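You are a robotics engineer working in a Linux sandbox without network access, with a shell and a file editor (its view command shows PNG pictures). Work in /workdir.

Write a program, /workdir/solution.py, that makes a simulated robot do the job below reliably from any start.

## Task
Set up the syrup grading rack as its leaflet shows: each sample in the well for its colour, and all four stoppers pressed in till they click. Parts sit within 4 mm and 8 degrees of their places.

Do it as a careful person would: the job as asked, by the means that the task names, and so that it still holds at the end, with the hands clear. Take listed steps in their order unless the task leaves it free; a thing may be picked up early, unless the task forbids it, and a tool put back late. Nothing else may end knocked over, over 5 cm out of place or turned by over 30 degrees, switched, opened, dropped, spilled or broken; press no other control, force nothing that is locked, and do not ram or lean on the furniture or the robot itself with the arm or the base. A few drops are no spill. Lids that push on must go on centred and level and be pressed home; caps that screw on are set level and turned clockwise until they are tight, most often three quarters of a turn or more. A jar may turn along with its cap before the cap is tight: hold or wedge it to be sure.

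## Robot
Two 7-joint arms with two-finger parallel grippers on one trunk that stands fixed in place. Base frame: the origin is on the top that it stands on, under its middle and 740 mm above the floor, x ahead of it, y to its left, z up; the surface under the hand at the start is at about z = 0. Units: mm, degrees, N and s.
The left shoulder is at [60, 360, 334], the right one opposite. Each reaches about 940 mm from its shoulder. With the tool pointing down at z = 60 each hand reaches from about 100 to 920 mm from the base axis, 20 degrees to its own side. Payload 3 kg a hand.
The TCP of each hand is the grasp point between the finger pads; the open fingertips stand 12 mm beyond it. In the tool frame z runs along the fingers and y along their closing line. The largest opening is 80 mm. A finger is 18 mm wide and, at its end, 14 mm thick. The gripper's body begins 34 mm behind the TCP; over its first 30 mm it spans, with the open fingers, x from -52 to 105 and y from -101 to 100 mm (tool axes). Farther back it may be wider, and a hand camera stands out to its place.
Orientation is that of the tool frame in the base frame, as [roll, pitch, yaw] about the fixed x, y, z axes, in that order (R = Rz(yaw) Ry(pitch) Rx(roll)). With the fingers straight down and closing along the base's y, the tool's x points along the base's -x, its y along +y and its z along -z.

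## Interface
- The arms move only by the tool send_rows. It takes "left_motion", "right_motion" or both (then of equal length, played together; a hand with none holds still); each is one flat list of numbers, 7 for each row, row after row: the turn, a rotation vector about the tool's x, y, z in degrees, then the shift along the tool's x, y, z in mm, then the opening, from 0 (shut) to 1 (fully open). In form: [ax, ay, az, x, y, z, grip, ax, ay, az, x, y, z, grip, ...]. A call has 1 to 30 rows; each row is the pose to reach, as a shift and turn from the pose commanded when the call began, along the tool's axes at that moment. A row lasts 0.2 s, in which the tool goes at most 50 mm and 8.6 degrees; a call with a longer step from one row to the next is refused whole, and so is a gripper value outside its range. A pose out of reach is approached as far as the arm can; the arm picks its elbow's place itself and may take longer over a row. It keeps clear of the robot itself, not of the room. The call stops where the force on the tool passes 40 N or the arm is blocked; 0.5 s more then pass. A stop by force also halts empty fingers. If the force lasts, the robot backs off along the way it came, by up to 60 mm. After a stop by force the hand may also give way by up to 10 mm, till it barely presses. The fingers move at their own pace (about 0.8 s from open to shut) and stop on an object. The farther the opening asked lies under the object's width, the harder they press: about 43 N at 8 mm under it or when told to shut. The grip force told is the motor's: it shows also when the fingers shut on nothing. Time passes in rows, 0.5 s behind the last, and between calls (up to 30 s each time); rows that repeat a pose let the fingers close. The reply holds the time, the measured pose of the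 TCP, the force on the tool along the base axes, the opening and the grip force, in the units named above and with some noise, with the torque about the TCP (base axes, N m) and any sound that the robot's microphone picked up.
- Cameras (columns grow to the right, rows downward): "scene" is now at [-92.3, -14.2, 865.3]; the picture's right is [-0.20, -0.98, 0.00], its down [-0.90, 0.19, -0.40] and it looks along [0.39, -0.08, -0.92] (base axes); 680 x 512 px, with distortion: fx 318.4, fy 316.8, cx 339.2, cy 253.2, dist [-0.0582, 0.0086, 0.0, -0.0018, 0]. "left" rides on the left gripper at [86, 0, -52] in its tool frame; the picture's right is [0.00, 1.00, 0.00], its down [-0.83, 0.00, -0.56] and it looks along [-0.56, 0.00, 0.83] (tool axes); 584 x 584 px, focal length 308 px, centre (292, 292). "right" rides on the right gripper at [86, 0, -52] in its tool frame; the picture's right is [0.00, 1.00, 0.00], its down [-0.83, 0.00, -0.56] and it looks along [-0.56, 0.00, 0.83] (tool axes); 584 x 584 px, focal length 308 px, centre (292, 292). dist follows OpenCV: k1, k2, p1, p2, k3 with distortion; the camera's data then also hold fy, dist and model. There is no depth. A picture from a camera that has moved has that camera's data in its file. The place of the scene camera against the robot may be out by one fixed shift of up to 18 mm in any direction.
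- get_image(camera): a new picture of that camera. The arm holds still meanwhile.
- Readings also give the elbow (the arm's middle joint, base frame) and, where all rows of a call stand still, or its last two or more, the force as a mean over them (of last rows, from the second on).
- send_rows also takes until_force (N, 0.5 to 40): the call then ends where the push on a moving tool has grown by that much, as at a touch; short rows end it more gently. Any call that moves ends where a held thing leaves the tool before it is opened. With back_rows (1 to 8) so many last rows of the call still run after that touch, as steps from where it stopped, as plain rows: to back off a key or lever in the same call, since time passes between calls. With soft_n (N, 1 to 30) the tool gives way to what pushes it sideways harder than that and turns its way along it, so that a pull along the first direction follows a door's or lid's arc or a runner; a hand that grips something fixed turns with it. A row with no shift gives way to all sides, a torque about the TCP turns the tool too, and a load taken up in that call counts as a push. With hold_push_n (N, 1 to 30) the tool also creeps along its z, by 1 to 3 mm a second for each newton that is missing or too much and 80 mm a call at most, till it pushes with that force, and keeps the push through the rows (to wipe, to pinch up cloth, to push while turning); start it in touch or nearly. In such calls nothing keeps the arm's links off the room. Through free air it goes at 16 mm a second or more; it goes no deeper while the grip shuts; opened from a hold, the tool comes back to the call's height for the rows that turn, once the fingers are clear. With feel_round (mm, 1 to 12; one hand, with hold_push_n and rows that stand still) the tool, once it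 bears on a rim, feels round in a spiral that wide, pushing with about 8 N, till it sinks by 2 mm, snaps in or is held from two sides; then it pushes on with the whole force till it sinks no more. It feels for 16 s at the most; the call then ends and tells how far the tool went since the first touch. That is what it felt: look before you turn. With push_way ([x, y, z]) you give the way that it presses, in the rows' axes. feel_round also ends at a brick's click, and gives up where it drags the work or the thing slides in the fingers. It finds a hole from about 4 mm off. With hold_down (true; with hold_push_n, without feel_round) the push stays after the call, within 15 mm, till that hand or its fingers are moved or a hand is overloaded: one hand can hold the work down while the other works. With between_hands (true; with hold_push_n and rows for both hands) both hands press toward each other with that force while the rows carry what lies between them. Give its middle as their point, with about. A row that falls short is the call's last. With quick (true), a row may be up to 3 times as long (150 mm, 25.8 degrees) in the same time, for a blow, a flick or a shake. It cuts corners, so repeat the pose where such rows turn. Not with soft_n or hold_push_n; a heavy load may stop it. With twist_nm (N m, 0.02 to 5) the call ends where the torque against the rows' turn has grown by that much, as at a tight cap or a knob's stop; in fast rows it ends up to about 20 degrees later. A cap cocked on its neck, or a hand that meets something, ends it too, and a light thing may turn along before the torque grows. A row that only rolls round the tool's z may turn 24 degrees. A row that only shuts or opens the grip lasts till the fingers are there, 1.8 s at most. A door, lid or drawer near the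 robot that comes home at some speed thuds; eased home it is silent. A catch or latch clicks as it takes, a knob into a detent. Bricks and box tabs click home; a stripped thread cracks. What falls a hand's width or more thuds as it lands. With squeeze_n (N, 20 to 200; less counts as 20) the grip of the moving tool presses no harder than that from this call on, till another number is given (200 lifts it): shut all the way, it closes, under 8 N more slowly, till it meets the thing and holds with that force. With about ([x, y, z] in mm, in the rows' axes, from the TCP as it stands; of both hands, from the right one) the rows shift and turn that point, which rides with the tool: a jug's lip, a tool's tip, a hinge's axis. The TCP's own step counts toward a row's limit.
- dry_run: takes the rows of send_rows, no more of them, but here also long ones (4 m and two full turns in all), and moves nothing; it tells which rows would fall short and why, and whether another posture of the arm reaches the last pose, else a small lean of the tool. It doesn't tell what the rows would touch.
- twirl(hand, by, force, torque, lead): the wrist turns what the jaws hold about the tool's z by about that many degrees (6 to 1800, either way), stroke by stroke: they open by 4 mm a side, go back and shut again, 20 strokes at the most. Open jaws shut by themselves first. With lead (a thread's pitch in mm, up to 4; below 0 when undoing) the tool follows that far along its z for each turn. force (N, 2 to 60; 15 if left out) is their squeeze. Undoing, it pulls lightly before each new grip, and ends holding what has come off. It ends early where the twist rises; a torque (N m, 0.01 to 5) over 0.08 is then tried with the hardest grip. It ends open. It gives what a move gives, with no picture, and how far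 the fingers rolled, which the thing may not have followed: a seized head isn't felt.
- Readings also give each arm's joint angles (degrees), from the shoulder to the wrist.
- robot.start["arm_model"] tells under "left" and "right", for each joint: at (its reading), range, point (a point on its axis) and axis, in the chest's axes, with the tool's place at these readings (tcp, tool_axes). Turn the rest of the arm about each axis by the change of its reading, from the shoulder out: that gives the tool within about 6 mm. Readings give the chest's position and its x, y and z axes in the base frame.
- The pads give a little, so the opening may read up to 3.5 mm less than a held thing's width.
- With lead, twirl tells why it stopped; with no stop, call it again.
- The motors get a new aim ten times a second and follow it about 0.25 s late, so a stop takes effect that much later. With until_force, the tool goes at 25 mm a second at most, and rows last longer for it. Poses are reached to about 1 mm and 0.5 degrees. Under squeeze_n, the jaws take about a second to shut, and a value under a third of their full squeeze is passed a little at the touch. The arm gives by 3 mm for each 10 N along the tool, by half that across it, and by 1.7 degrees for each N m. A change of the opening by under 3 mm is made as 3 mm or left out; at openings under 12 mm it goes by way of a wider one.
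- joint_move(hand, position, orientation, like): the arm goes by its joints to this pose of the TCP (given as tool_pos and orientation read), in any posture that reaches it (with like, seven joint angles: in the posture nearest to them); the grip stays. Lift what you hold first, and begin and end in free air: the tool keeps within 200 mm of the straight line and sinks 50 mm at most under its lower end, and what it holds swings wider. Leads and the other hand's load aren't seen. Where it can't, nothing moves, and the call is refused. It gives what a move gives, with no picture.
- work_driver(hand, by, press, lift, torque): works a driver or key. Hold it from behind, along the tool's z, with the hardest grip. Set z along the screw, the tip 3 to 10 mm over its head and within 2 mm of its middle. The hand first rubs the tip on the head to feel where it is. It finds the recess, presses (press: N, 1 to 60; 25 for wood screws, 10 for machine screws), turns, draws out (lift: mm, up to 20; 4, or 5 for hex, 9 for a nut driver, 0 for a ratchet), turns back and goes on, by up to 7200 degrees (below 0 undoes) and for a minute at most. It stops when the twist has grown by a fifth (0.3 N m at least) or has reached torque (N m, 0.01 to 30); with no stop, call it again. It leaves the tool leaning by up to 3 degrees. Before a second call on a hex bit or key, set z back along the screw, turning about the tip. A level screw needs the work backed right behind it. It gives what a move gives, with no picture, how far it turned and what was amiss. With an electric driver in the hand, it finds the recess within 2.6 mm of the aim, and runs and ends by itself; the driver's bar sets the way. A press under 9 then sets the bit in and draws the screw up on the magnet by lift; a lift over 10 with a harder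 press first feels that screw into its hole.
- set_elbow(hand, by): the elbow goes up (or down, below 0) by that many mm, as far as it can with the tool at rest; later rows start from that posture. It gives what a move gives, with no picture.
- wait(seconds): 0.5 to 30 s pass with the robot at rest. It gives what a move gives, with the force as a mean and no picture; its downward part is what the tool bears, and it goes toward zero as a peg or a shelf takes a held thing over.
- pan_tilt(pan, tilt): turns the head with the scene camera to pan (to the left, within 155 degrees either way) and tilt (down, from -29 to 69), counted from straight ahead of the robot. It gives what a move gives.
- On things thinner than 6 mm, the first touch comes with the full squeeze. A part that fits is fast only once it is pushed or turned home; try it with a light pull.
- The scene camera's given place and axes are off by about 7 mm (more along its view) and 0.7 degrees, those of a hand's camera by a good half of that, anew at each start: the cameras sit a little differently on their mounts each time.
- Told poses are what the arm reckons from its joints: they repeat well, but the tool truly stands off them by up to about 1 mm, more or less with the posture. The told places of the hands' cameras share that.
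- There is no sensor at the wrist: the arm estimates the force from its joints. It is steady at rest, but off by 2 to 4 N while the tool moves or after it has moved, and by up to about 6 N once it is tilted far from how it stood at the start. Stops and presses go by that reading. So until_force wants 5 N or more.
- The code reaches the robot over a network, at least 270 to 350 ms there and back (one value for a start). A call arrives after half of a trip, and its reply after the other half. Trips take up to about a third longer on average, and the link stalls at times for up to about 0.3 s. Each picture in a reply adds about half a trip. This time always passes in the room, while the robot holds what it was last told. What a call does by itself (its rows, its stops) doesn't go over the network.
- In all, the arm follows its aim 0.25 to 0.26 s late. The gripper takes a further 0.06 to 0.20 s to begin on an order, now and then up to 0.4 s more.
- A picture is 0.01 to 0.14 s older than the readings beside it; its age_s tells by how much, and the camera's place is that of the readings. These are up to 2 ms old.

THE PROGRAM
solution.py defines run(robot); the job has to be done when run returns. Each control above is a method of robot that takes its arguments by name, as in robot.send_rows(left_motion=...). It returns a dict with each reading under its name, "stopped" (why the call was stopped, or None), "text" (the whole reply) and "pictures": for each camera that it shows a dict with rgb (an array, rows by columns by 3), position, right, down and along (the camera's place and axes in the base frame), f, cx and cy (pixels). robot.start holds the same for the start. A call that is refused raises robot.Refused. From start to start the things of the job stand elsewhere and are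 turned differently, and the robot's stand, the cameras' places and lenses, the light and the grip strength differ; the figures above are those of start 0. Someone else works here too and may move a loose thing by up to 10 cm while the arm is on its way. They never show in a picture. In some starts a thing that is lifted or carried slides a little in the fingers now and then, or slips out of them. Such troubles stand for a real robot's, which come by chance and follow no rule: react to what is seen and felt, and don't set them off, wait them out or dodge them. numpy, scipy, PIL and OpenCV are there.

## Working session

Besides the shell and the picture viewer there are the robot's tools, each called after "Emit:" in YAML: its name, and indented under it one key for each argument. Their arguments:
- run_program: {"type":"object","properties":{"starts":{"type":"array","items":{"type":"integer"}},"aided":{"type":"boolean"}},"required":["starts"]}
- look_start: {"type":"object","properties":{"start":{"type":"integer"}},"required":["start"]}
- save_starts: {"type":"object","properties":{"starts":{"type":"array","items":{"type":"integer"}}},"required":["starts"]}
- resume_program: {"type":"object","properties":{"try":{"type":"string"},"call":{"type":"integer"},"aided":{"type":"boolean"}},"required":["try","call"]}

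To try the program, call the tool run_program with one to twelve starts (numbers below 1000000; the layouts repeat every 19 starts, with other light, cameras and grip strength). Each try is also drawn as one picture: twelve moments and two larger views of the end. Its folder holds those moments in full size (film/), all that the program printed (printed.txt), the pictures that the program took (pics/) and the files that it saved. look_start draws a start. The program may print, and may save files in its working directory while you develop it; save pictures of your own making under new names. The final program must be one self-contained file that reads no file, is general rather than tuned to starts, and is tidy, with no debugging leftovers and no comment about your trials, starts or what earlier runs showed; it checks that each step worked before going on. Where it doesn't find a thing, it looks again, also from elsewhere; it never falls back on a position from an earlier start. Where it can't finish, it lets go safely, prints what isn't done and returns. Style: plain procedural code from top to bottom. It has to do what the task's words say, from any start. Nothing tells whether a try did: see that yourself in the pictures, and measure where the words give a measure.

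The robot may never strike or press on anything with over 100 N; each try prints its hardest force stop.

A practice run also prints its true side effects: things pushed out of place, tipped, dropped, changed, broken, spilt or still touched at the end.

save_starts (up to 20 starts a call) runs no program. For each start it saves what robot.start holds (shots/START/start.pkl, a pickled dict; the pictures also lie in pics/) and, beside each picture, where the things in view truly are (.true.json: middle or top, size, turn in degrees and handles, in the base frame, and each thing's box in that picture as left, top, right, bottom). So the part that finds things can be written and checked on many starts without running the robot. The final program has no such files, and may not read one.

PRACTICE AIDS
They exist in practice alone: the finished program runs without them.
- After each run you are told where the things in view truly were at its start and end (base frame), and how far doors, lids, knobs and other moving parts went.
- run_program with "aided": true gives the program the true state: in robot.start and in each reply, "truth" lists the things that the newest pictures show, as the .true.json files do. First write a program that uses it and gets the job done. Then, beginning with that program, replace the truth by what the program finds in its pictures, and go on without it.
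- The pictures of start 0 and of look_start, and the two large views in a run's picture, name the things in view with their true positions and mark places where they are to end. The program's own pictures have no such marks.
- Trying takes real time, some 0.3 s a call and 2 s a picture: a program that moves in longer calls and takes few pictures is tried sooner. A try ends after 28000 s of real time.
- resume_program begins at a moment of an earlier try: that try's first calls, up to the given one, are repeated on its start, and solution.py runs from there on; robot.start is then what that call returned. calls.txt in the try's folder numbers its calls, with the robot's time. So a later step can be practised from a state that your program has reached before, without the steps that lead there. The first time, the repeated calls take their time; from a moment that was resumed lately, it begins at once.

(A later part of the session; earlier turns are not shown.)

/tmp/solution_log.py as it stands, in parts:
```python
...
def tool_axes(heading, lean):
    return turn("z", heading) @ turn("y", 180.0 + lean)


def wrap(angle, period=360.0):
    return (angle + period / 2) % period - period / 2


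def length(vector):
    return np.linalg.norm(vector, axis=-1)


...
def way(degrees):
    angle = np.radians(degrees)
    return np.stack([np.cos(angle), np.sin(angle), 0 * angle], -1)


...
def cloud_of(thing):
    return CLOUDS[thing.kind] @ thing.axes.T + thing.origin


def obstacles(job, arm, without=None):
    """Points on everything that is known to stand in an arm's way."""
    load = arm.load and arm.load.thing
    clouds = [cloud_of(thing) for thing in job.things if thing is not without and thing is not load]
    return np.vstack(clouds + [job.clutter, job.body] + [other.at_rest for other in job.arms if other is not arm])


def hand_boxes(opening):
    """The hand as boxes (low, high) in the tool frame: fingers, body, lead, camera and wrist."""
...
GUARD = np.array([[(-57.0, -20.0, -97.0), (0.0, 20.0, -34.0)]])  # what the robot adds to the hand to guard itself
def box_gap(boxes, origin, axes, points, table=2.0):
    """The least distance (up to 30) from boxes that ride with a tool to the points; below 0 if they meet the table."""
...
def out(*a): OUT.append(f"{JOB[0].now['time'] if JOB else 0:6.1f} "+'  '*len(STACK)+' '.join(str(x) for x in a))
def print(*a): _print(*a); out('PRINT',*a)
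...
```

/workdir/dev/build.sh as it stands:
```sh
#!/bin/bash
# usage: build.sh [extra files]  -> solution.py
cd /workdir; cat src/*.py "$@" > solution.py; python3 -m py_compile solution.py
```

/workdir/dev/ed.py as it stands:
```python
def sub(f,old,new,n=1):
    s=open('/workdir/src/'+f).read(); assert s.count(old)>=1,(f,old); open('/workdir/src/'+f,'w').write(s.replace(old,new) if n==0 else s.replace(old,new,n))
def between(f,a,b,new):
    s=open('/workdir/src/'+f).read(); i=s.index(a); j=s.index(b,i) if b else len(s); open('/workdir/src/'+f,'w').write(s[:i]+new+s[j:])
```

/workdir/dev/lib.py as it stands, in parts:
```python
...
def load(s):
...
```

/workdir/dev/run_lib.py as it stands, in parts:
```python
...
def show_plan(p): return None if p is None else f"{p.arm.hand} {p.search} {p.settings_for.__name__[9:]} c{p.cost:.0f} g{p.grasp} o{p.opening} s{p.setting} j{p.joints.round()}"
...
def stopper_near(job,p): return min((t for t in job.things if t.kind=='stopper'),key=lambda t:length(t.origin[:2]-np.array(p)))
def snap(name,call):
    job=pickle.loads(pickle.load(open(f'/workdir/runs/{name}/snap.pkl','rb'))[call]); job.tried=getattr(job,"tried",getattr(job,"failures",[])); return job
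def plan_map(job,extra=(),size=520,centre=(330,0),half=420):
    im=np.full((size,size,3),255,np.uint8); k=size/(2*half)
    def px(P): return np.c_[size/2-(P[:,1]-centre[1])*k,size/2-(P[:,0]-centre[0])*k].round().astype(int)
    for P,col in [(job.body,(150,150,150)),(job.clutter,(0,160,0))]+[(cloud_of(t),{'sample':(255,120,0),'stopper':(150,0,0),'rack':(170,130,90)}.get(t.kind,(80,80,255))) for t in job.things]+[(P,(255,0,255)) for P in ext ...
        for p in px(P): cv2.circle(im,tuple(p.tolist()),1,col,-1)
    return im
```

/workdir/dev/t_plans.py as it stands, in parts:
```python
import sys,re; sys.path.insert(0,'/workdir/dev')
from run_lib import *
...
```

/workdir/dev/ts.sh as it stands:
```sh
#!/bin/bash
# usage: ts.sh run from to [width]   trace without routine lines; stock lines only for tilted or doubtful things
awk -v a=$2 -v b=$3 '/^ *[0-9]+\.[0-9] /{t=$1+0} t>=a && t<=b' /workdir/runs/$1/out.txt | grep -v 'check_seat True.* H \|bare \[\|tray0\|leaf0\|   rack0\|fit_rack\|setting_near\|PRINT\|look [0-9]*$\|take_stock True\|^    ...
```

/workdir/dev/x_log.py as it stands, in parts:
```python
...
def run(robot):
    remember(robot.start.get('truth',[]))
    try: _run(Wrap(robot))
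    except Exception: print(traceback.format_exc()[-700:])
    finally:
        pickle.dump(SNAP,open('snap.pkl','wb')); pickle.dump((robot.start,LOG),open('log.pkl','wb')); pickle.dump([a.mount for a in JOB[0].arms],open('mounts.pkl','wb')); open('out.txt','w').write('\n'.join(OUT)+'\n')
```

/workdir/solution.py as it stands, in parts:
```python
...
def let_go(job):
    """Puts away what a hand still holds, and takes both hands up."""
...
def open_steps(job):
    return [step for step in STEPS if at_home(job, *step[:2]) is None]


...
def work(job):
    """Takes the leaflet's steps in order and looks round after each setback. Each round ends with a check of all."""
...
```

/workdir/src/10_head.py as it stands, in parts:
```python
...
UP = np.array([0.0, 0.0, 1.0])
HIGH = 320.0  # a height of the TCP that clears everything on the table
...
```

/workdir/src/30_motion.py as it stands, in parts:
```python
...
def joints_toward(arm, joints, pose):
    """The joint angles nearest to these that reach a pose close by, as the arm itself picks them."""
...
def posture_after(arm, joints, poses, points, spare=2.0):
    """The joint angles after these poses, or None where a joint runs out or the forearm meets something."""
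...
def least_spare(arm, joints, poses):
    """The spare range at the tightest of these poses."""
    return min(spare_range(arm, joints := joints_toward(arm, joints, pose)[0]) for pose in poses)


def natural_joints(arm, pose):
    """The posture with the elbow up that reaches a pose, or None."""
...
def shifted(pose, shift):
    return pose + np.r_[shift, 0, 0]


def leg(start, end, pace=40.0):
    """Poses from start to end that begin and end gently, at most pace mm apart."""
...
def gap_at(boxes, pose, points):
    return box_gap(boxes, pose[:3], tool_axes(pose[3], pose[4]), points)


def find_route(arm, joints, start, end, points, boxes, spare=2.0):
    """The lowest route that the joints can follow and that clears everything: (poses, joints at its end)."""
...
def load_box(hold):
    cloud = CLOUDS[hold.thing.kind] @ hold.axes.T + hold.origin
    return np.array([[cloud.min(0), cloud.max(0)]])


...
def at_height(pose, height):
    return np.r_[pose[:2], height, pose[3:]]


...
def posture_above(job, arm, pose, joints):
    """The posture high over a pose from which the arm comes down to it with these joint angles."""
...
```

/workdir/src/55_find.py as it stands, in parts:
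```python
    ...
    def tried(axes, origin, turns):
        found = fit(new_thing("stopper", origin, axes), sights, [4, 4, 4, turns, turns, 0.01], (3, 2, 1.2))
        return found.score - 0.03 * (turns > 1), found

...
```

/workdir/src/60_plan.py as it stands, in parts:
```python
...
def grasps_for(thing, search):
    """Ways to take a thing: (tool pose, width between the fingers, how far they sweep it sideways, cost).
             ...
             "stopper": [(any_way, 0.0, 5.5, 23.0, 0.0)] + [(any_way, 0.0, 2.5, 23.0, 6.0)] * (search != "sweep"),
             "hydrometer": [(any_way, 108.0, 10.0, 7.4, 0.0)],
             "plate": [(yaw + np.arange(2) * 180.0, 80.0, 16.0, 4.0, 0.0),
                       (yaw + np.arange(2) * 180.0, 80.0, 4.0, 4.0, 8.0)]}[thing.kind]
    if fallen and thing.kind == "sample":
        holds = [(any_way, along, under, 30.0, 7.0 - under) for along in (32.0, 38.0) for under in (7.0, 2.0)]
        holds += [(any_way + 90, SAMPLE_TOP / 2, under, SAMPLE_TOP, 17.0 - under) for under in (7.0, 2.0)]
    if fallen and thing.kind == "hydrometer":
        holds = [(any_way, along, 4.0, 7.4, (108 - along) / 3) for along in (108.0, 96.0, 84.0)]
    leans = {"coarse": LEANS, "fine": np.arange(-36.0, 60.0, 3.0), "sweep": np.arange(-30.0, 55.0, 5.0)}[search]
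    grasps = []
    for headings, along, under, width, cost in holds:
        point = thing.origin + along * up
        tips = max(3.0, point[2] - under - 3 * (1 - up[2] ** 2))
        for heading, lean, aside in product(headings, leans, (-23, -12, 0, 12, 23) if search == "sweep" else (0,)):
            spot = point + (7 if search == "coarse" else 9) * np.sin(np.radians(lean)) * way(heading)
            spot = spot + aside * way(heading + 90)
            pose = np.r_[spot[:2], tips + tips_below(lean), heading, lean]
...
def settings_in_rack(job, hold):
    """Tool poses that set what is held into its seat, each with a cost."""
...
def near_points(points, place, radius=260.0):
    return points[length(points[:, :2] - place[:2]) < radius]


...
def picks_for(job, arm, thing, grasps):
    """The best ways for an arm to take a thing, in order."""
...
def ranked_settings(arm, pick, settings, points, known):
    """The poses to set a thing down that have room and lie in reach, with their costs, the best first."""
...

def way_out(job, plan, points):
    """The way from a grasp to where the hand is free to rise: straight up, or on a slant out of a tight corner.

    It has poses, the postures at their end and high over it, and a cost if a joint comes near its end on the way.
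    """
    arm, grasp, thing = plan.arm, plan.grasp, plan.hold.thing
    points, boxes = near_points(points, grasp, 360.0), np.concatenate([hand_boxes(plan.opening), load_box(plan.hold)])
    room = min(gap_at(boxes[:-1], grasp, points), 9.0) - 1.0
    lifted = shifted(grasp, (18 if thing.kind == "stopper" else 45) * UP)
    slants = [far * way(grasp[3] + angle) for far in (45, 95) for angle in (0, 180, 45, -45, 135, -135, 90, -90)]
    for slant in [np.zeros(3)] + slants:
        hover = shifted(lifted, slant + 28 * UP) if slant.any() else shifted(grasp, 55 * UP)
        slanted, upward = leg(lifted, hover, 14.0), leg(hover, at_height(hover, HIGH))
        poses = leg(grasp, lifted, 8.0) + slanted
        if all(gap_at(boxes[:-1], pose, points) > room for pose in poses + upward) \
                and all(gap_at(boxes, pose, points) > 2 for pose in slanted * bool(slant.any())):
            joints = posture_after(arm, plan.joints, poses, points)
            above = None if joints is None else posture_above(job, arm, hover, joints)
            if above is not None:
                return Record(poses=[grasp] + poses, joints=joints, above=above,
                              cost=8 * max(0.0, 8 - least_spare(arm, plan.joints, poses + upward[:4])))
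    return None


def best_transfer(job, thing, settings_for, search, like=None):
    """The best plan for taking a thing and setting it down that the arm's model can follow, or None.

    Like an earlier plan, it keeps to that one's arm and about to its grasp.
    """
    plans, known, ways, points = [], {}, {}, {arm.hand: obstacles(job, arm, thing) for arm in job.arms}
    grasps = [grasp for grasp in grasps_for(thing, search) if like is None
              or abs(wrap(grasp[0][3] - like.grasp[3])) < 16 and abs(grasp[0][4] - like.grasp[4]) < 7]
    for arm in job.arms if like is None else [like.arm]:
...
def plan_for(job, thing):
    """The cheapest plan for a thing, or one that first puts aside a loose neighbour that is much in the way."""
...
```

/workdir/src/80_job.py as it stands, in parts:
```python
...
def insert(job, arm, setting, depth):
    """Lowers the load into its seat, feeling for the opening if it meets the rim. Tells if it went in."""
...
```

View /tmp/v.png

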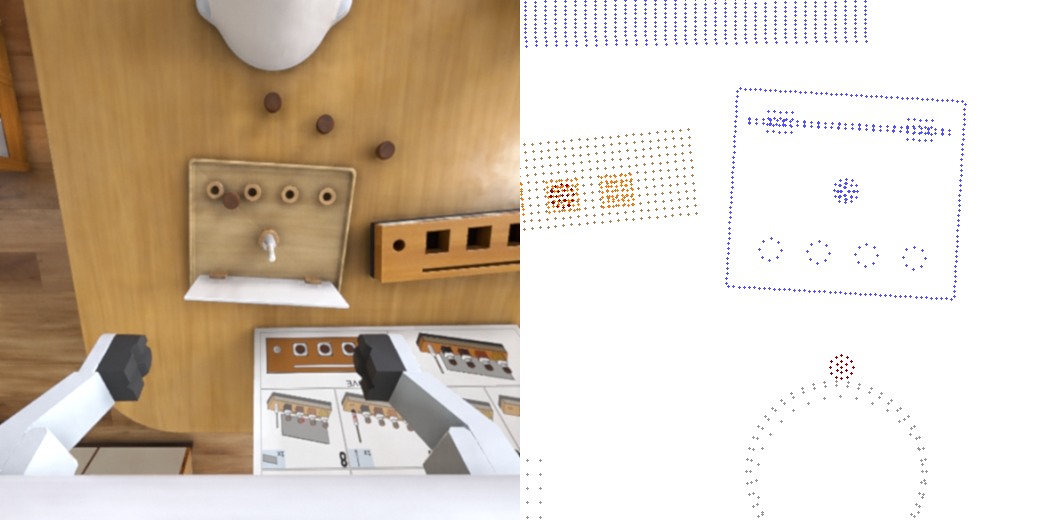

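```bash
cd /workdir; cat dev/t_plans.py; cat > /tmp/e.py <<'E'
import sys; sys.path.insert(0,'/workdir/dev')
from ed import *
between('60_plan.py','def way_out','def best_transfer','''def way_out(job, plan, points):
    """The best way from a grasp to where the hand is free to rise: straight up, or on a slant out of a tight corner.

    It has poses, the postures at their end and high over it, and a cost for coming near a joint's end or the robot.
    """
    arm, grasp, thing, ways = plan.arm, plan.grasp, plan.hold.thing, []
    points, boxes = near_points(points, grasp, 360.0), np.concatenate([hand_boxes(plan.opening), load_box(plan.hold)])
    room = min(gap_at(boxes[:-1], grasp, points), 9.0) - 1.0
    lifted = shifted(grasp, (18 if thing.kind == "stopper" else 45) * UP)
    slants = [far * way(grasp[3] + angle) for far in (45, 95) for angle in (0, 180, 45, -45, 135, -135, 90, -90)]
    for slant in [np.zeros(3)] + slants:
        hover = shifted(lifted, slant + 28 * UP) if slant.any() else shifted(grasp, 55 * UP)
        slanted, upward = leg(lifted, hover, 14.0), leg(hover, at_height(hover, HIGH))
        poses = leg(grasp, lifted, 8.0) + slanted
        if all(way.cost > 6 for way in ways) and all(gap_at(boxes[:-1], pose, points) > room for pose in poses + upward) \\
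                and all(gap_at(boxes, pose, points) > 2 for pose in slanted * bool(slant.any())):
            joints = posture_after(arm, plan.joints, poses, points)
            above = None if joints is None else posture_above(job, arm, hover, joints)
            if above is not None:
                off_body = min(gap_at(boxes[:-1], pose, job.body) for pose in [hover] + upward[:4])
                cost = 8 * max(0.0, 8 - least_spare(arm, plan.joints, poses + upward[:4])) + max(0.0, 20 - off_body)
                ways.append(Record(poses=[grasp] + poses, joints=joints, above=above, cost=cost + length(slant) / 20))
    return min(ways, key=lambda out: out.cost, default=None)


'''.replace('all(way.cost > 6 for way in ways) and all(','all(out.cost > 6 for out in ways) \\\n                and all('))
E
python3 /tmp/e.py; cat > /tmp/a.py <<'E'
import sys; sys.path.insert(0,'/workdir/dev')
from run_lib import *
job=snap('028_start114',227); th=stopper_near(job,[174,-361])
for k in range(4):
    t0=time.time(); p=plan_for(job,th); print(show_plan(p),p.out[-1],f'{time.time()-t0:.0f}s')
    j=p.joints; arm=p.arm; E=[]
    for q in p.out+leg(p.out[-1],at_height(p.out[-1],320)): j=joints_toward(arm,j,q)[0]; E.append(j[3])
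    print('   ',np.round(E)); job.tried.append((p.arm,p.grasp))
E
python3 /tmp/a.py
```

```text
import sys,re; sys.path.insert(0,'/workdir/dev')
from run_lib import *
# replans every first step of the given runs and shows those that differ much or take long
for name in sys.argv[1:]:
    S=pickle.load(open(f'/workdir/runs/{name}/snap.pkl','rb')); lines=open(f'/workdir/runs/{name}/out.txt').read().split('\n'); seen=set(); tot=0
    for a,b in zip(lines,lines[1:]):
        m=re.search(r"STEP \('(\w+)', (\d)\) call (\d+)",a); n=re.search(r'plan_for \w+ \[([^\]]*)\].* (left|right) (\w+) (\w+) c(\d+) g\[([^\]]*)\]',b)
        if not(m and n) or (m[1],m[2]) in seen: continue
        seen.add((m[1],m[2])); job=snap(name,int(m[3])); o=np.array(n[1].split(),float)
        th=min((t for t in job.things if t.kind==m[1]),key=lambda t:length(t.origin-o)); th.well=int(m[2]); t0=time.time()
        try: p=plan_for(job,th)
        except Setback as e: print(name,m[1],m[2],'NONE',e); continue
        dt=time.time()-t0; tot+=dt; sp=least_spare(p.arm,p.joints,p.out+p.carry)
        if dt>12 or abs(p.cost-int(n[5]))>3 or sp<6: print(name[4:],m[1][:4],o.round(),f'was {n[2]} {n[4]} c{n[5]} {np.array(n[6].split(),float)[3:]} now {p.arm.hand} {p.settings_for.__name__[9:]} c{p.cost:.0f} {p.grasp[3:]} spare {sp:.1f} {dt:.0f}s',flush=True)
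    print(name,'total %.0f s'%tot,flush=True)
right fine in_rack c157 g[ 180.8 -363.7   28.8  -20.    54. ] o41.0 s[327.8  30.1 107.7 155.3  54. ] j[-10.  18.  -1. 166.  10.  51.  -1.] [ 180.8 -363.7   83.8  -20.    54. ] 18s
    [166. 166. 166. 167. 167. 167. 168. 168. 169. 169. 170. 170. 170. 170. 168. 167. 164. 161. 160.]
right fine in_rack c263 g[ 180.8 -363.7   28.8  -20.    54. ] o41.0 s[327.8  30.1 107.7 155.3  54. ] j[-10.  18.  -1. 166.  10.  51.  -1.] [ 180.8 -363.7   83.8  -20.    54. ] 18s
    [166. 166. 166. 167. 167. 167. 168. 168. 169. 169. 170. 170. 170. 170. 168. 167. 164. 161. 160.]
right fine in_rack c369 g[ 180.8 -363.7   28.8  -20.    54. ] o41.0 s[327.8  30.1 107.7 155.3  54. ] j[-10.  18.  -1. 166.  10.  51.  -1.] [ 180.8 -363.7   83.8  -20.    54. ] 18s
    [166. 166. 166. 167. 167. 167. 168. 168. 169. 169. 170. 170. 170. 170. 168. 167. 164. 161. 160.]Traceback (most recent call last):
  File "/tmp/a.py", line 5, in <module>
    t0=time.time(); p=plan_for(job,th); print(show_plan(p),p.out[-1],f'{time.time()-t0:.0f}s')
                      ~~~~~~~~^^^^^^^^
  File "/workdir/src/60_plan.py", line 261, in plan_for
    raise Setback(f"neither hand gets at the {thing.kind} at {thing.origin.round()}")
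lib.Setback: neither hand gets at the stopper at [ 174. -361.   17.]
```

```bash
cd /workdir; cat > /tmp/a.py <<'E'
import sys; sys.path.insert(0,'/workdir/dev')
from run_lib import *
job=snap('028_start114',227); th=stopper_near(job,[174,-361]); th.well=3
for search in ('fine','sweep'):
  G=grasps_for(th,search)
  for arm in job.arms:
    pts=near_points(obstacles(job,arm,th),th.origin); res=[]
    for pose,width,aside,extra in G:
        axes=tool_axes(*pose[3:]); g=box_gap(GUARD,pose[:3],axes,job.body,-np.inf)
        if g>1 and box_gap(hand_boxes(0)[6:], pose[:3], axes, cloud_of(th)) > 3:
            gap=gap_at(hand_boxes(min(80,width+2*aside+9)),pose,pts)
            if gap>1.5:
                j=natural_joints(arm,pose)
                res.append((pose,gap,j))
    print(search,arm.hand,len(res),[(int(wrap(p[3])),int(p[4]),round(p[1]+361),round(g),None if j is None else round(j[3])) for p,g,j in res][:40])
E
python3 /tmp/a.py; grep -h "stop.*\[ *1[678].*-3[56]" runs/022_start38/out.txt | grep "prepare\|plan_for" | cut -c1-220
```

```text
fine left 6 [(20, 54, 2, 2, 74), (25, 54, 3, 2, 79), (-30, 54, -4, 2, None), (-25, 54, -3, 2, None), (-20, 51, -3, 2, None), (-20, 54, -3, 2, None)]
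fine right 6 [(20, 54, 2, 2, 166), (25, 54, 3, 2, 166), (-30, 54, -4, 2, 166), (-25, 54, -3, 2, 166), (-20, 51, -3, 2, 168), (-20, 54, -3, 2, 166)]
sweep left 2 [(30, 50, -17, 2, 77), (-30, 50, 16, 3, None)]
sweep right 2 [(30, 50, -17, 2, 168), (-30, 50, 16, 3, 168)]
 582.9   plan_for stop3 [ 174.2 -361.    17. ] t0 s0.79 err[ 0.2 -1.   0. ] t0 stoppe right fine in_rack c91 g[ 181.  -363.5   29.3  -20.    54. ] o41.0 a0 s[ 356.6 -138.   107.7  -24.7   54. ]
```

```bash
cd /workdir; cat > /tmp/e.py <<'E'
import sys; sys.path.insert(0,'/workdir/dev')
from ed import *
sub('60_plan.py','for far in (45, 95) for angle in','for far in (20, 45, 95) for angle in')
sub('60_plan.py','hover = shifted(lifted, slant + 28 * UP) if slant.any()','hover = shifted(lifted, slant + 32 * UP) if slant.any()')
E
python3 /tmp/e.py; cat > /tmp/a.py <<'E'
import sys; sys.path.insert(0,'/workdir/dev')
from run_lib import *
job=snap('028_start114',227); th=stopper_near(job,[174,-361]); th.well=3
for arm in job.arms:
    pts=obstacles(job,arm,th)
    for p in picks_for(job,arm,th,grasps_for(th,'fine')):
        R=ranked_settings(arm,p,settings_in_rack(job,p.hold),pts,{}); out=way_out(job,p,pts)
        s=f'{arm.hand} {p.grasp} c{p.cost:.0f} settings {[(round(c),int(q[3])) for c,q in R[:3]]} '
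        if out:
            j=p.joints;E=[]
            for q in out.poses+leg(out.poses[-1],at_height(out.poses[-1],320)): j=joints_toward(arm,j,q)[0]; E.append(j[3])
            s+=f'out {out.poses[-1][:3]} c{out.cost:.0f} elbow {max(E):.1f} '
            s+=str([find_route(arm,out.joints,out.poses[-1],q,pts,np.concatenate([hand_boxes(30),load_box(p.hold)]))[0] is not None for c,q in R[:3]])
        print(s)
E
python3 /tmp/a.py
```

```text
left [ 180.8 -358.7   28.8   20.    54. ] c61 settings [(33, 65), (33, -24), (34, -114)] 
left [ 180.6 -358.1   28.8   25.    54. ] c61 settings [(33, 65), (33, -24), (34, -114)] 
right [ 180.8 -358.7   28.8   20.    54. ] c64 settings [(32, -24), (33, 65), (33, -54)] 
right [ 180.3 -364.8   28.8  -30.    54. ] c64 settings [(31, -24), (32, -54), (34, 65)] 
right [ 180.8 -363.7   28.8  -20.    54. ] c65 settings [(31, -24), (32, -54), (34, 65)] out [ 180.8 -363.7   83.8] c52 elbow 170.3 [True, True, True]
right [ 180.6 -358.1   28.8   25.    54. ] c65 settings [(32, -24), (33, 65), (33, -54)] 
right [ 180.6 -364.2   28.8  -25.    54. ] c65 settings [(31, -24), (32, -54), (34, 65)] 
right [ 180.5 -363.6   29.   -20.    51. ] c76 settings [(29, -24), (29, 5), (30, -54)] out [ 199.3 -370.4   79. ] c26 elbow 169.1 [True, True, True]
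```

```bash
cd /workdir; cat > /tmp/a.py <<'E'
import sys; sys.path.insert(0,'/workdir/dev')
from run_lib import *
job=snap('028_start114',227); th=stopper_near(job,[174,-361]); th.well=3
arm=job.arms[1]
obs={t.kind:cloud_of(t) for t in job.things if t.kind in('hydrometer','plate','tray')}; obs['body']=job.body
B=hand_boxes(41)
def who(q):
    r=[(round(gap_at(B[i:i+1],q,P),1),k,i) for k,P in obs.items() for i in range(len(B))]; return sorted(r)[:2]
for g in ([180.8,-363.7,28.8,-20,54],[180.6,-364.2,28.8,-25,54],[180.3,-364.8,28.8,-30,54],[180.8,-358.7,28.8,20,54]):
    g=np.array(g); print(g,who(g))
    for d in ([0,0,18],[0,0,55],[0,0,110],[18,-7,50],[18,-7,110],[8,-18,50]): print('    ',d,who(shifted(g,d)))
E
python3 /tmp/a.py
```

```text
[ 180.8 -363.7   28.8  -20.    54. ] [(np.float64(2.1), 'tray', 8), (np.float64(6.7), 'body', 10)]
     [0, 0, 18] [(np.float64(6.7), 'body', 1), (np.float64(6.9), 'hydrometer', 11)]
     [0, 0, 55] [(np.float64(2.7), 'body', 1), (np.float64(8.3), 'hydrometer', 11)]
     [0, 0, 110] [(np.float64(9.7), 'body', 1), (np.float64(11.8), 'body', 10)]
     [18, -7, 50] [(np.float64(0.0), 'hydrometer', 7), (np.float64(7.4), 'hydrometer', 11)]
     [18, -7, 110] [(np.float64(27.0), 'body', 1), (np.float64(27.2), 'body', 10)]
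     [8, -18, 50] [(np.float64(3.3), 'hydrometer', 7), (np.float64(16.9), 'body', 1)]
[ 180.6 -364.2   28.8  -25.    54. ] [(np.float64(2.1), 'tray', 8), (np.float64(5.7), 'body', 10)]
     [0, 0, 18] [(np.float64(3.6), 'body', 1), (np.float64(8.9), 'hydrometer', 7)]
     [0, 0, 55] [(np.float64(0.5), 'body', 1), (np.float64(9.7), 'body', 10)]
     [0, 0, 110] [(np.float64(7.3), 'body', 1), (np.float64(11.0), 'body', 10)]
     [18, -7, 50] [(np.float64(-3.2), 'hydrometer', 7), (np.float64(19.4), 'body', 1)]
     [18, -7, 110] [(np.float64(24.1), 'body', 1), (np.float64(26.5), 'body', 10)]
     [8, -18, 50] [(np.float64(-0.6), 'hydrometer', 7), (np.float64(15.1), 'body', 1)]
[ 180.3 -364.8   28.8  -30.    54. ] [(np.float64(2.2), 'tray', 8), (np.float64(2.4), 'hydrometer', 7)]
     [0, 0, 18] [(np.float64(1.6), 'body', 1), (np.float64(2.5), 'hydrometer', 7)]
     [0, 0, 55] [(np.float64(-0.8), 'body', 1), (np.float64(8.3), 'hydrometer', 7)]
     [0, 0, 110] [(np.float64(4.9), 'body', 1), (np.float64(10.1), 'body', 10)]
     [18, -7, 50] [(np.float64(-6.9), 'hydrometer', 7), (np.float64(16.6), 'body', 1)]
     [18, -7, 110] [(np.float64(21.3), 'body', 1), (np.float64(26.1), 'body', 10)]
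     [8, -18, 50] [(np.float64(-5.1), 'hydrometer', 7), (np.float64(12.5), 'body', 1)]
[ 180.8 -358.7   28.8   20.    54. ] [(np.float64(2.2), 'tray', 8), (np.float64(5.9), 'body', 0)]
     [0, 0, 18] [(np.float64(3.4), 'body', 0), (np.float64(9.6), 'body', 10)]
     [0, 0, 55] [(np.float64(-0.2), 'body', 0), (np.float64(9.9), 'body', 10)]
     [0, 0, 110] [(np.float64(7.1), 'body', 0), (np.float64(11.2), 'body', 10)]
     [18, -7, 50] [(np.float64(0.2), 'hydrometer', 11), (np.float64(1.6), 'hydrometer', 7)]
     [18, -7, 110] [(np.float64(21.0), 'body', 0), (np.float64(25.7), 'body', 10)]
     [8, -18, 50] [(np.float64(-4.4), 'hydrometer', 11), (np.float64(7.4), 'body', 0)]
```

```bash
cd /workdir; sed -i 's/for far in (20, 45, 95) for angle in (0, 180, 45, -45, 135, -135, 90, -90)\]/for far in (11, 45, 95) for angle in (0, 180, 45, -45, 135, -135, 90, -90)]/' src/60_plan.py; cat > /tmp/a.py <<'E'
import sys; sys.path.insert(0,'/workdir/dev')
from run_lib import *
job=snap('028_start114',227); th=stopper_near(job,[174,-361]); th.well=3
for k in range(5):
    t0=time.time(); p=plan_for(job,th); print(show_plan(p),p.out[-1],f'{time.time()-t0:.0f}s')
    j=p.joints; arm=p.arm; E=[]
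    for q in p.out+leg(p.out[-1],at_height(p.out[-1],320)): j=joints_toward(arm,j,q)[0]; E.append(j[3])
    print('   ',np.round(max(E),1)); job.tried.append((p.arm,p.grasp))
E
python3 /tmp/a.py
```

```text
left fine in_rack c103 g[ 180.8 -358.7   28.8   20.    54. ] o41.0 s[ 352.9 -129.9  107.7   65.3   54. ] j[54. 65. 23. 74. 41. 56. 58.] [ 191.1 -354.9   78.8   20.    54. ] 8s
    82.5
right fine in_rack c122 g[ 180.8 -363.7   28.8  -20.    54. ] o41.0 s[ 356.4 -139.5  107.7  -24.7   54. ] j[-10.  18.  -1. 166.  10.  51.  -1.] [ 191.1 -367.4   78.8  -20.    54. ] 19s
    168.4
right fine in_rack c136 g[ 180.8 -358.7   28.8   20.    54. ] o41.0 s[ 356.4 -139.5  107.7  -24.7   54. ] j[  9.  18.   1. 166. -11.  51.   1.] [ 191.1 -354.9   78.8   20.    54. ] 20s
    168.5
left fine in_rack c209 g[ 180.8 -358.7   28.8   20.    54. ] o41.0 s[ 352.9 -129.9  107.7   65.3   54. ] j[54. 65. 23. 74. 41. 56. 58.] [ 191.1 -354.9   78.8   20.    54. ] 21s
    82.5
right fine in_rack c216 g[ 180.5 -363.6   29.   -20.    51. ] o41.0 s[ 356.2 -139.4  107.9  -24.7   51. ] j[ -9.  16.  -1. 168.  11.  48.  -1.] [ 190.9 -367.3   79.   -20.    51. ] 21s
    170.3
```

```bash
cd /workdir; cat > /tmp/e.py <<'E'
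import sys; sys.path.insert(0,'/workdir/dev')
from ed import *
sub('60_plan.py','''        holds = [(any_way, along, 4.0, 7.4, (108 - along) / 3) for along in (108.0, 96.0, 84.0)]
''','''        holds = [(any_way, along, 4.0, 7.4, abs(108 - along) / 3) for along in (120.0, 108.0, 96.0, 84.0, 73.0)]
        holds += [(any_way, along, 5.0, 16.0, 25.0) for along in (50.0, 34.0, 18.0)]
''')
E
python3 /tmp/e.py; grep "STEP ('hydro" runs/028_start117/out.txt; cat > /tmp/a.py <<'E'
import sys; sys.path.insert(0,'/workdir/dev')
from run_lib import *
import re
calls=[int(l.split()[-1]) for l in open('/workdir/runs/028_start117/out.txt') if "STEP ('hydro" in l]
job=snap('028_start117',calls[1]); th=[t for t in job.things if t.kind=='hydrometer'][0]
print(th.origin,th.axes[:,2],[t.kind for t in job.things]); print([(s,b) for s,b in job.bare])
for arm in job.arms:
    P=picks_for(job,arm,th,grasps_for(th,'fine')); print(arm.hand,len(P),[(p.grasp.round().tolist(),round(p.cost)) for p in P[:4]])
from PIL import Image
Image.fromarray(plan_map(job,size=600,centre=(330,-170),half=230)).save('/tmp/v.png')
t0=time.time(); p=plan_for(job,th); print(show_plan(p),time.time()-t0)
E
python3 /tmp/a.py
```

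```text
 496.1 STEP ('hydrometer', 0) call 255
 562.6 STEP ('hydrometer', 0) call 295
 597.2 STEP ('hydrometer', 0) call 313
 633.1 STEP ('hydrometer', 0) call 331
 831.5 STEP ('hydrometer', 0) call 438
 924.7 STEP ('hydrometer', 0) call 489
 980.2 STEP ('hydrometer', 0) call 521
1041.8 STEP ('hydrometer', 0) call 554
[ 335.6 -193.6   13.6] [-0.4  0.9  0. ] ['rack', 'sample', 'sample', 'sample', 'sample', 'stopper', 'stopper', 'stopper', 'stopper', 'leaflet', 'plate', 'hydrometer', 'tray']
[(array([207., 180.,   0.]), array([ 60., 200.])), (array([426., 357.,   0.]), array([220., 240.])), (array([198., 120.,   0.]), array([80.])), (array([186., 228.,   0.]), array([  0.,  20., 260., 280., 300.])), (array([258., 192.,   0.]), array([ 80., 100., 200.]))]
left 4 [([285.0, -81.0, 24.0, -246.0, 24.0], 37), ([285.0, -81.0, 24.0, -246.0, 21.0], 38), ([285.0, -82.0, 23.0, -246.0, 18.0], 41), ([285.0, -82.0, 23.0, -246.0, 15.0], 49)]
right 4 [([285.0, -81.0, 24.0, 114.0, 24.0], 34), ([285.0, -81.0, 24.0, 114.0, 21.0], 36), ([285.0, -82.0, 23.0, 114.0, 18.0], 40), ([285.0, -82.0, 23.0, 114.0, 15.0], 48)]
right fine on_table c146 g[284.8 -80.9  23.8 114.2  24. ] o25.4 s[270.7 257.2  22.7  80.   25.1] j[ 68.  19. -12. 151. -36.  29. -24.] 2.9005637168884277
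```

View /tmp/v.png

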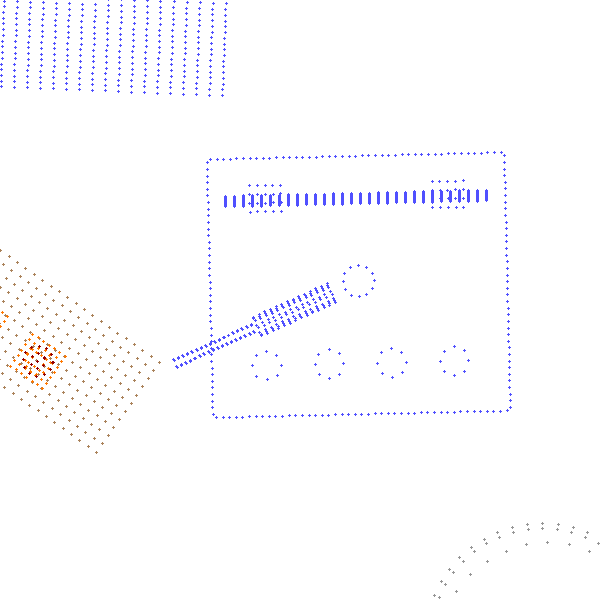

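```bash
cd /workdir; cat dev/x_drop.py; ls dev; sed -n '250,296p' runs/028_start117/calls.txt | cut -c1-90 | awk 'NR%3==0'; ls runs/027_start45; head -5 runs/027_start45/out.txt | cut -c1-200
```

```text
DROP={('sample',0):1,('sample',1):1,('sample',3):1,('stopper',2):1,('hydrometer',0):1}
_put=put_in_rack
def put_in_rack(job,arm,setting):
    th=arm.load.thing; key=(th.kind,th.well)
    if DROP.get(key):
        DROP[key]-=1; rng=np.random.default_rng(int(abs(setting[0])*100))
        poses,_=find_route(arm,joints_now(job,arm),pose_now(job,arm),shifted(setting,48*UP),obstacles(job,arm),carried_boxes(arm))
        n=max(3,int(len(poses)*rng.uniform(0.45,0.8))); poses=poses[:min(n,26)]
        poses=[p+[0,0,0,0,min(20,4*i)] for i,p in enumerate(poses)]
        m=rows_for(job,arm,poses); v=m[arm.hand+'_motion']
        for k in (1,2): v[-1-7*(k-1)]=0.7
        job.now=job.robot.send_rows(**m); arm.opening=56; arm.heading=pose_now(job,arm,poses[-1][3])[3]
        job.now=job.robot.wait(seconds=1); out('DROPPED',key,pose_now(job,arm)); arm.load=None
        raise Setback('dropped on purpose')
    return _put(job,arm,setting)
base0.py
build.sh
ed.py
lib.py
lint.py
m1.py
m2.py
m3.py
mounts
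odd.sh
odd_sets.pkl
run_lib.py
sets.py
sheet.py
t.py
t_cal.py
t_find.py
t_over.py
t_plan.py
t_plans.py
t_plate.py
t_spot.py
t_spots.py
t_spots2.py
t_spots3.py
t_stop.py
tr.sh
truthlib.py
ts.sh
x_collect.py
x_drop.py
x_log.py
x_manip1.py
x_manip2.py
x_probe.py
x_survey.py
x_test1.py
x_test2.py
x_test3.py
x_test4.py
252 493.3 s send_rows
255 496.4 s get_image
258 503.1 s dry_run
261 506.9 s dry_run
264 512.4 s send_rows
267 514.8 s get_image
270 518.0 s dry_run
273 524.0 s send_rows
276 530.1 s send_rows
279 536.9 s get_image
282 542.2 s send_rows
285 545.5 s get_image
288 554.0 s send_rows
291 557.5 s get_image
294 562.6 s send_rows
calls.txt
film
film.png
pics
printed.txt
solution.pyhead: cannot open 'runs/027_start45/out.txt' for reading: No such file or directory
```

```bash
cd /workdir; cat > dev/resume.py <<'E'
import sys,pickle,base64,zlib,subprocess
name,call=sys.argv[1],int(sys.argv[2])
blob=base64.b64encode(zlib.compress(pickle.load(open(f'/workdir/runs/{name}/snap.pkl','rb'))[call])).decode()
open('/tmp/x_resume.py','w').write(f'''
import base64,zlib
def resumed(robot):
    job=pickle.loads(zlib.decompress(base64.b64decode("{blob}"))); job.robot=robot; job.now=robot.start; JOB.append(job)
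    return job
def _run(robot):
    job=resumed(robot); work(job); let_go(job); print('open',open_steps(job))
''')
subprocess.run(['/workdir/dev/build.sh','dev/x_log.py','/tmp/x_resume.py']+sys.argv[3:])
E
python3 dev/resume.py 028_start117 295; ls -la solution.py
```

```text
-rw-r--r-- 1 agent agent 138442 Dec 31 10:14 solution.py
```

Emit:
resume_program:
  try: "028_start117"
  call: 295
  aided: true

```text
start 117: the program ran to its end; ended at 870 s after 158 calls; force stops 0; side effects: none; picture: runs/029_start117/film.png
truly, at the start (base frame, mm): grading rack middle [327.0, 74.0, 20.0], turned -125.0 degrees; golden syrup sample middle [412.0, 266.0, 43.0], turned 57.0 degrees; amber syrup sample middle [285.0, 410.0, 43.0], turned 80.0 degrees; dark syrup sample middle [337.0, 359.0, 43.0], turned -89.0 degrees; very dark syrup sample middle [344.0, 418.0, 43.0], turned 112.0 degrees; hydrometer middle [345.0, -215.0, 72.0], turned -89.0 degrees; backing plate middle [408.0, -214.0, 51.0], turned -89.0 degrees; stopper middle [321.0, -129.0, 18.0], turned -167.0 degrees; stopper middle [209.0, -247.0, 12.0], turned 84.0 degrees; stopper middle [257.0, -225.0, 18.0], turned -106.0 degrees; stopper middle [197.0, -187.0, 12.0], turned -96.0 degrees; syrup grading leaflet middle [589.0, 96.0, 133.0], turned -92.0 degrees; sample tray middle [348.0, 345.0, 6.0], turned -94.0 degrees; green t-shirt middle [409.0, 562.0, 32.0], its own corners (two of the hem, then the upper outer ends) [[405.0, 641.0, 1.0], [413.0, 569.0, 1.0], [311.0, 513.0, 1.0], [486.0, 617.0, 1.0]], the middle of its top edge [387.0, 478.0, 5.0], 21% lying open; stopper tray middle [342.0, -215.0, 15.0], turned -89.0 degrees
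truly, at the end (base frame, mm): grading rack middle [327.0, 74.0, 20.0], turned -125.0 degrees; golden syrup sample middle [378.0, 166.0, 53.0], turned 56.0 degrees; amber syrup sample middle [346.0, 120.0, 53.0], turned 55.0 degrees; dark syrup sample middle [314.0, 75.0, 53.0], turned -125.0 degrees; very dark syrup sample middle [284.0, 31.0, 53.0], turned 55.0 degrees; hydrometer middle [253.0, -12.0, 82.0], turned -129.0 degrees; backing plate middle [361.0, 78.0, 61.0], turned 55.0 degrees; stopper middle [378.0, 166.0, 91.0], turned -166.0 degrees; stopper middle [284.0, 31.0, 91.0], turned 76.0 degrees; stopper middle [346.0, 120.0, 91.0], turned -116.0 degrees; stopper middle [314.0, 75.0, 91.0], turned -101.0 degrees; stopper tray middle [338.0, -215.0, 15.0], turned -89.0 degrees; syrup grading leaflet middle [589.0, 96.0, 133.0], turned -92.0 degrees
the hydrometer: the fingers didn't get hold of the hydrometer
open []
```

```bash
cd /workdir; dev/ts.sh 029_start117 0 900 200 | head -40
```

```text
 562.9 STEP ('hydrometer', 0) call 0
 562.9 plan_for hydr0 [335.6 -193.6 13.6] t89 s0.85 err[-0.3 0.1 -0.1] t89 hydrom right fine on_table c146 g[284.8 -80.9 23.8 114.2 24 ] o25.4 s[270.7 257.2 22.7 80 25.1]
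 583.8 relocate hydr0 [335 -194.9 12.7] t88 s0.85 err[-0.9 -1.2 -0.2] t89 hydrom
 583.8 prepare right fine on_table c147 g[284.4 -82.5 24.2 114.2 21 ] o16.4 s[270.6 256.8 22.5 80 22.8]
 593.8 take [284.1 -83 79.5 114.4 20.9] F[0.1, 2.5, -1.7] w6.3 
 604.6 lower [270.7 257.4 24.1 80.3 22.6] F[-0.1, 1.3, 1.4] w6.3 : F
 hydr0 [250.6 138.7 6.4] t85 s0.81 err[0.2 -0 0 ] t86 hydrom
 639.8 STEP ('hydrometer', 0) call 43
 639.8 plan_for hydr0 [250.6 138.7 6.4] t85 s0.81 err[0.2 -0 0 ] t86 hydrom right coarse in_rack c48 g[270.3 247.9 23.7 259.8 -28 ] o25.4 s[245.1 -12.5 128 204.9 57.1]
 668.3 relocate hydr0 [250.3 138 6.1] t86 s0.81 err[-0.1 -0.7 -1.1] t86 hydrom
 668.3 prepare right fine in_rack c49 g[270.2 248 22 259.8 -27 ] o25.4 s[245.1 -12.5 128.7 204.9 58.8]
 672.5 TAKESTOP : the force on the tool changed by as much as was asked; the commanded pose now lies on the row's line, as far along as the tool got 0.0, 1.0]]
head pan, tilt: [7.4, 64.5]
: the force on the tool changed by as much as was asked; the commanded pose now lies on the row's line, as far along as the tool got
 678.5 SETBACK in take the fingers didn't get hold of the hydrometer
 hydr0 [250.6 138.8 6.5] t85 s0.79 err[0.2 0 0.3] t86 hydrom
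 719.0 STEP ('hydrometer', 0) call 83
 719.0 plan_for hydr0 [250.6 138.8 6.5] t85 s0.79 err[0.2 0 0.3] t86 hydrom right coarse in_rack c66 g[266.3 225.9 22.2 79.8 44 ] o25.4 s[250.6 -18.2 105.6 84.9 -40.9]
 748.7 relocate hydr0 [250 138.5 5.1] t85 s0.79 err[-0.5 -0.2 -1.7] t86 hydrom
 748.7 prepare right fine in_rack c64 g[265.8 226.9 20 79.9 42 ] o25.4 s[250.6 -18.2 106.7 84.9 -43.5]
 759.1 take [266 226.8 75.1 79.7 42 ] F[0.7, 0.6, -1.3] w6.3 
 768.7 look_at_load hydr0 [252.1 -9.8 63.9] t0 s0.79 err[1.1 0.1 0.4] t1 hydrom
 775.9 lower [251.8 -21.2 106.5 85.5 -43.6] F[1.9, 2.3, 4.1] w6.3 : F
 780.1 STEP ('plate', 0) call 111
 780.1 plan_for plat0 [410.2 -212.8 5.8] t3 s0.81 err[0.2 1.1 -0.3] t2 backin left coarse in_rack c19 g[406.7 -212.9 81.7 -88.6 0 ] o22.0 s[363.1 73 91.9 55.2 -0 ]
 799.7 relocate plat0 [409.9 -213.3 5.3] t2 s0.81 err[0 0.6 -0.7] t2 backin
 799.7 prepare left fine in_rack c19 g[406.5 -213.4 81.2 -88.9 0 ] o22.0 s[363 73.1 91.9 55.2 -0 ]
 809.7 take [407.1 -213.5 135.6 -88.8 0.3] F[-2.0, 1.2, -1.5] w4.0 
 817.1 look_at_load plat0 [394.1 51.2 63.2] t2 s0.81 err[0.7 0.4 0.1] t1 backin
 822.8 lower [363.2 75.6 114.9 55.3 -0 ] F[-1.1, 0.7, -0.4] w4.0 : F
 831.5 feel_round [360.6 78.9 92.1 55 0.1] F[-0.8, 0.4, -0.1] w4.0 the left tool went since the first touch: [-2.3, 3.3, -0.1] : it sank and bears again, or is held from two sides; the commanded pose 
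```

```bash
cd /workdir; export OMP_NUM_THREADS=1; dev/build.sh; python3 dev/lint.py; (python3 dev/t_plans.py 028_start116 028_start118 028_start122 028_start127 025_start85 > /tmp/o0 & python3 dev/t_plans.py 028_start128 028_start130 026_start94 026_start107 025_start88 > /tmp/o1; wait); cat /tmp/o0 /tmp/o1 | cut -c1-170
```

```text
unused top ['run']
attrs never read set()
1948 lines; long: []
start116 stop [354.  32.  14.] was left on_table c42 [-225.    0.] now left on_table c42 [-225.    0.] spare 25.2 38s
start116 stop [ 249. -351.   12.] was left on_table c46 [-172.5    0. ] now left on_table c46 [-172.5    0. ] spare 30.4 15s
028_start116 total 68 s
028_start118 total 18 s
028_start122 total 19 s
start127 samp [264. 410.   5.] was right in_rack c47 [0.1 0. ] now right in_rack c32 [180.1   0. ] spare 7.5 2s
start127 stop [ 251. -125.   24.] was right in_rack c38 [120.  22.] now right in_rack c33 [ 0. 12.] spare 8.3 3s
028_start127 total 18 s
025_start85 total 22 s
start128 stop [ 164. -188.   17.] was left in_rack c26 [ 0. 12.] now left in_rack c30 [-165.  -12.] spare 31.2 3s
start128 stop [ 188. -190.   13.] was left on_table c101 [12.4  0. ] now left on_table c101 [12.4  0. ] spare 13.5 21s
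028_start128 total 40 s
start130 stop [ 474. -340.   12.] was right on_table c158 [  0. -15.] now right on_table c158 [  0. -15.] spare 11.4 45s
028_start130 total 72 s
026_start94 total 30 s
start107 stop [ 297. -496.   22.] was right in_rack c40 [ 45. -12.] now right in_rack c52 [ 30. -20.] spare 7.8 10s
start107 stop [ 246. -444.   21.] was right in_rack c63 [-105.   44.] now left in_rack c67 [-60. -12.] spare 12.5 4s
start107 stop [ 173. -465.   16.] was right in_rack c58 [-75.  44.] now right in_rack c65 [-75.  51.] spare 8.9 6s
026_start107 total 33 s
start88 stop [ 296. -495.   23.] was right in_rack c38 [ 30. -12.] now right in_rack c52 [ 30. -20.] spare 7.4 11s
start88 stop [ 172. -465.   18.] was right in_rack c57 [-45.  44.] now right in_rack c64 [-75.  51.] spare 8.8 5s
025_start88 total 30 s
```

```bash
cd /workdir; dev/build.sh dev/x_log.py; df -h /workdir | tail -1
```

```text
/dev/vda        252G  9.8G   72G  12% /
```

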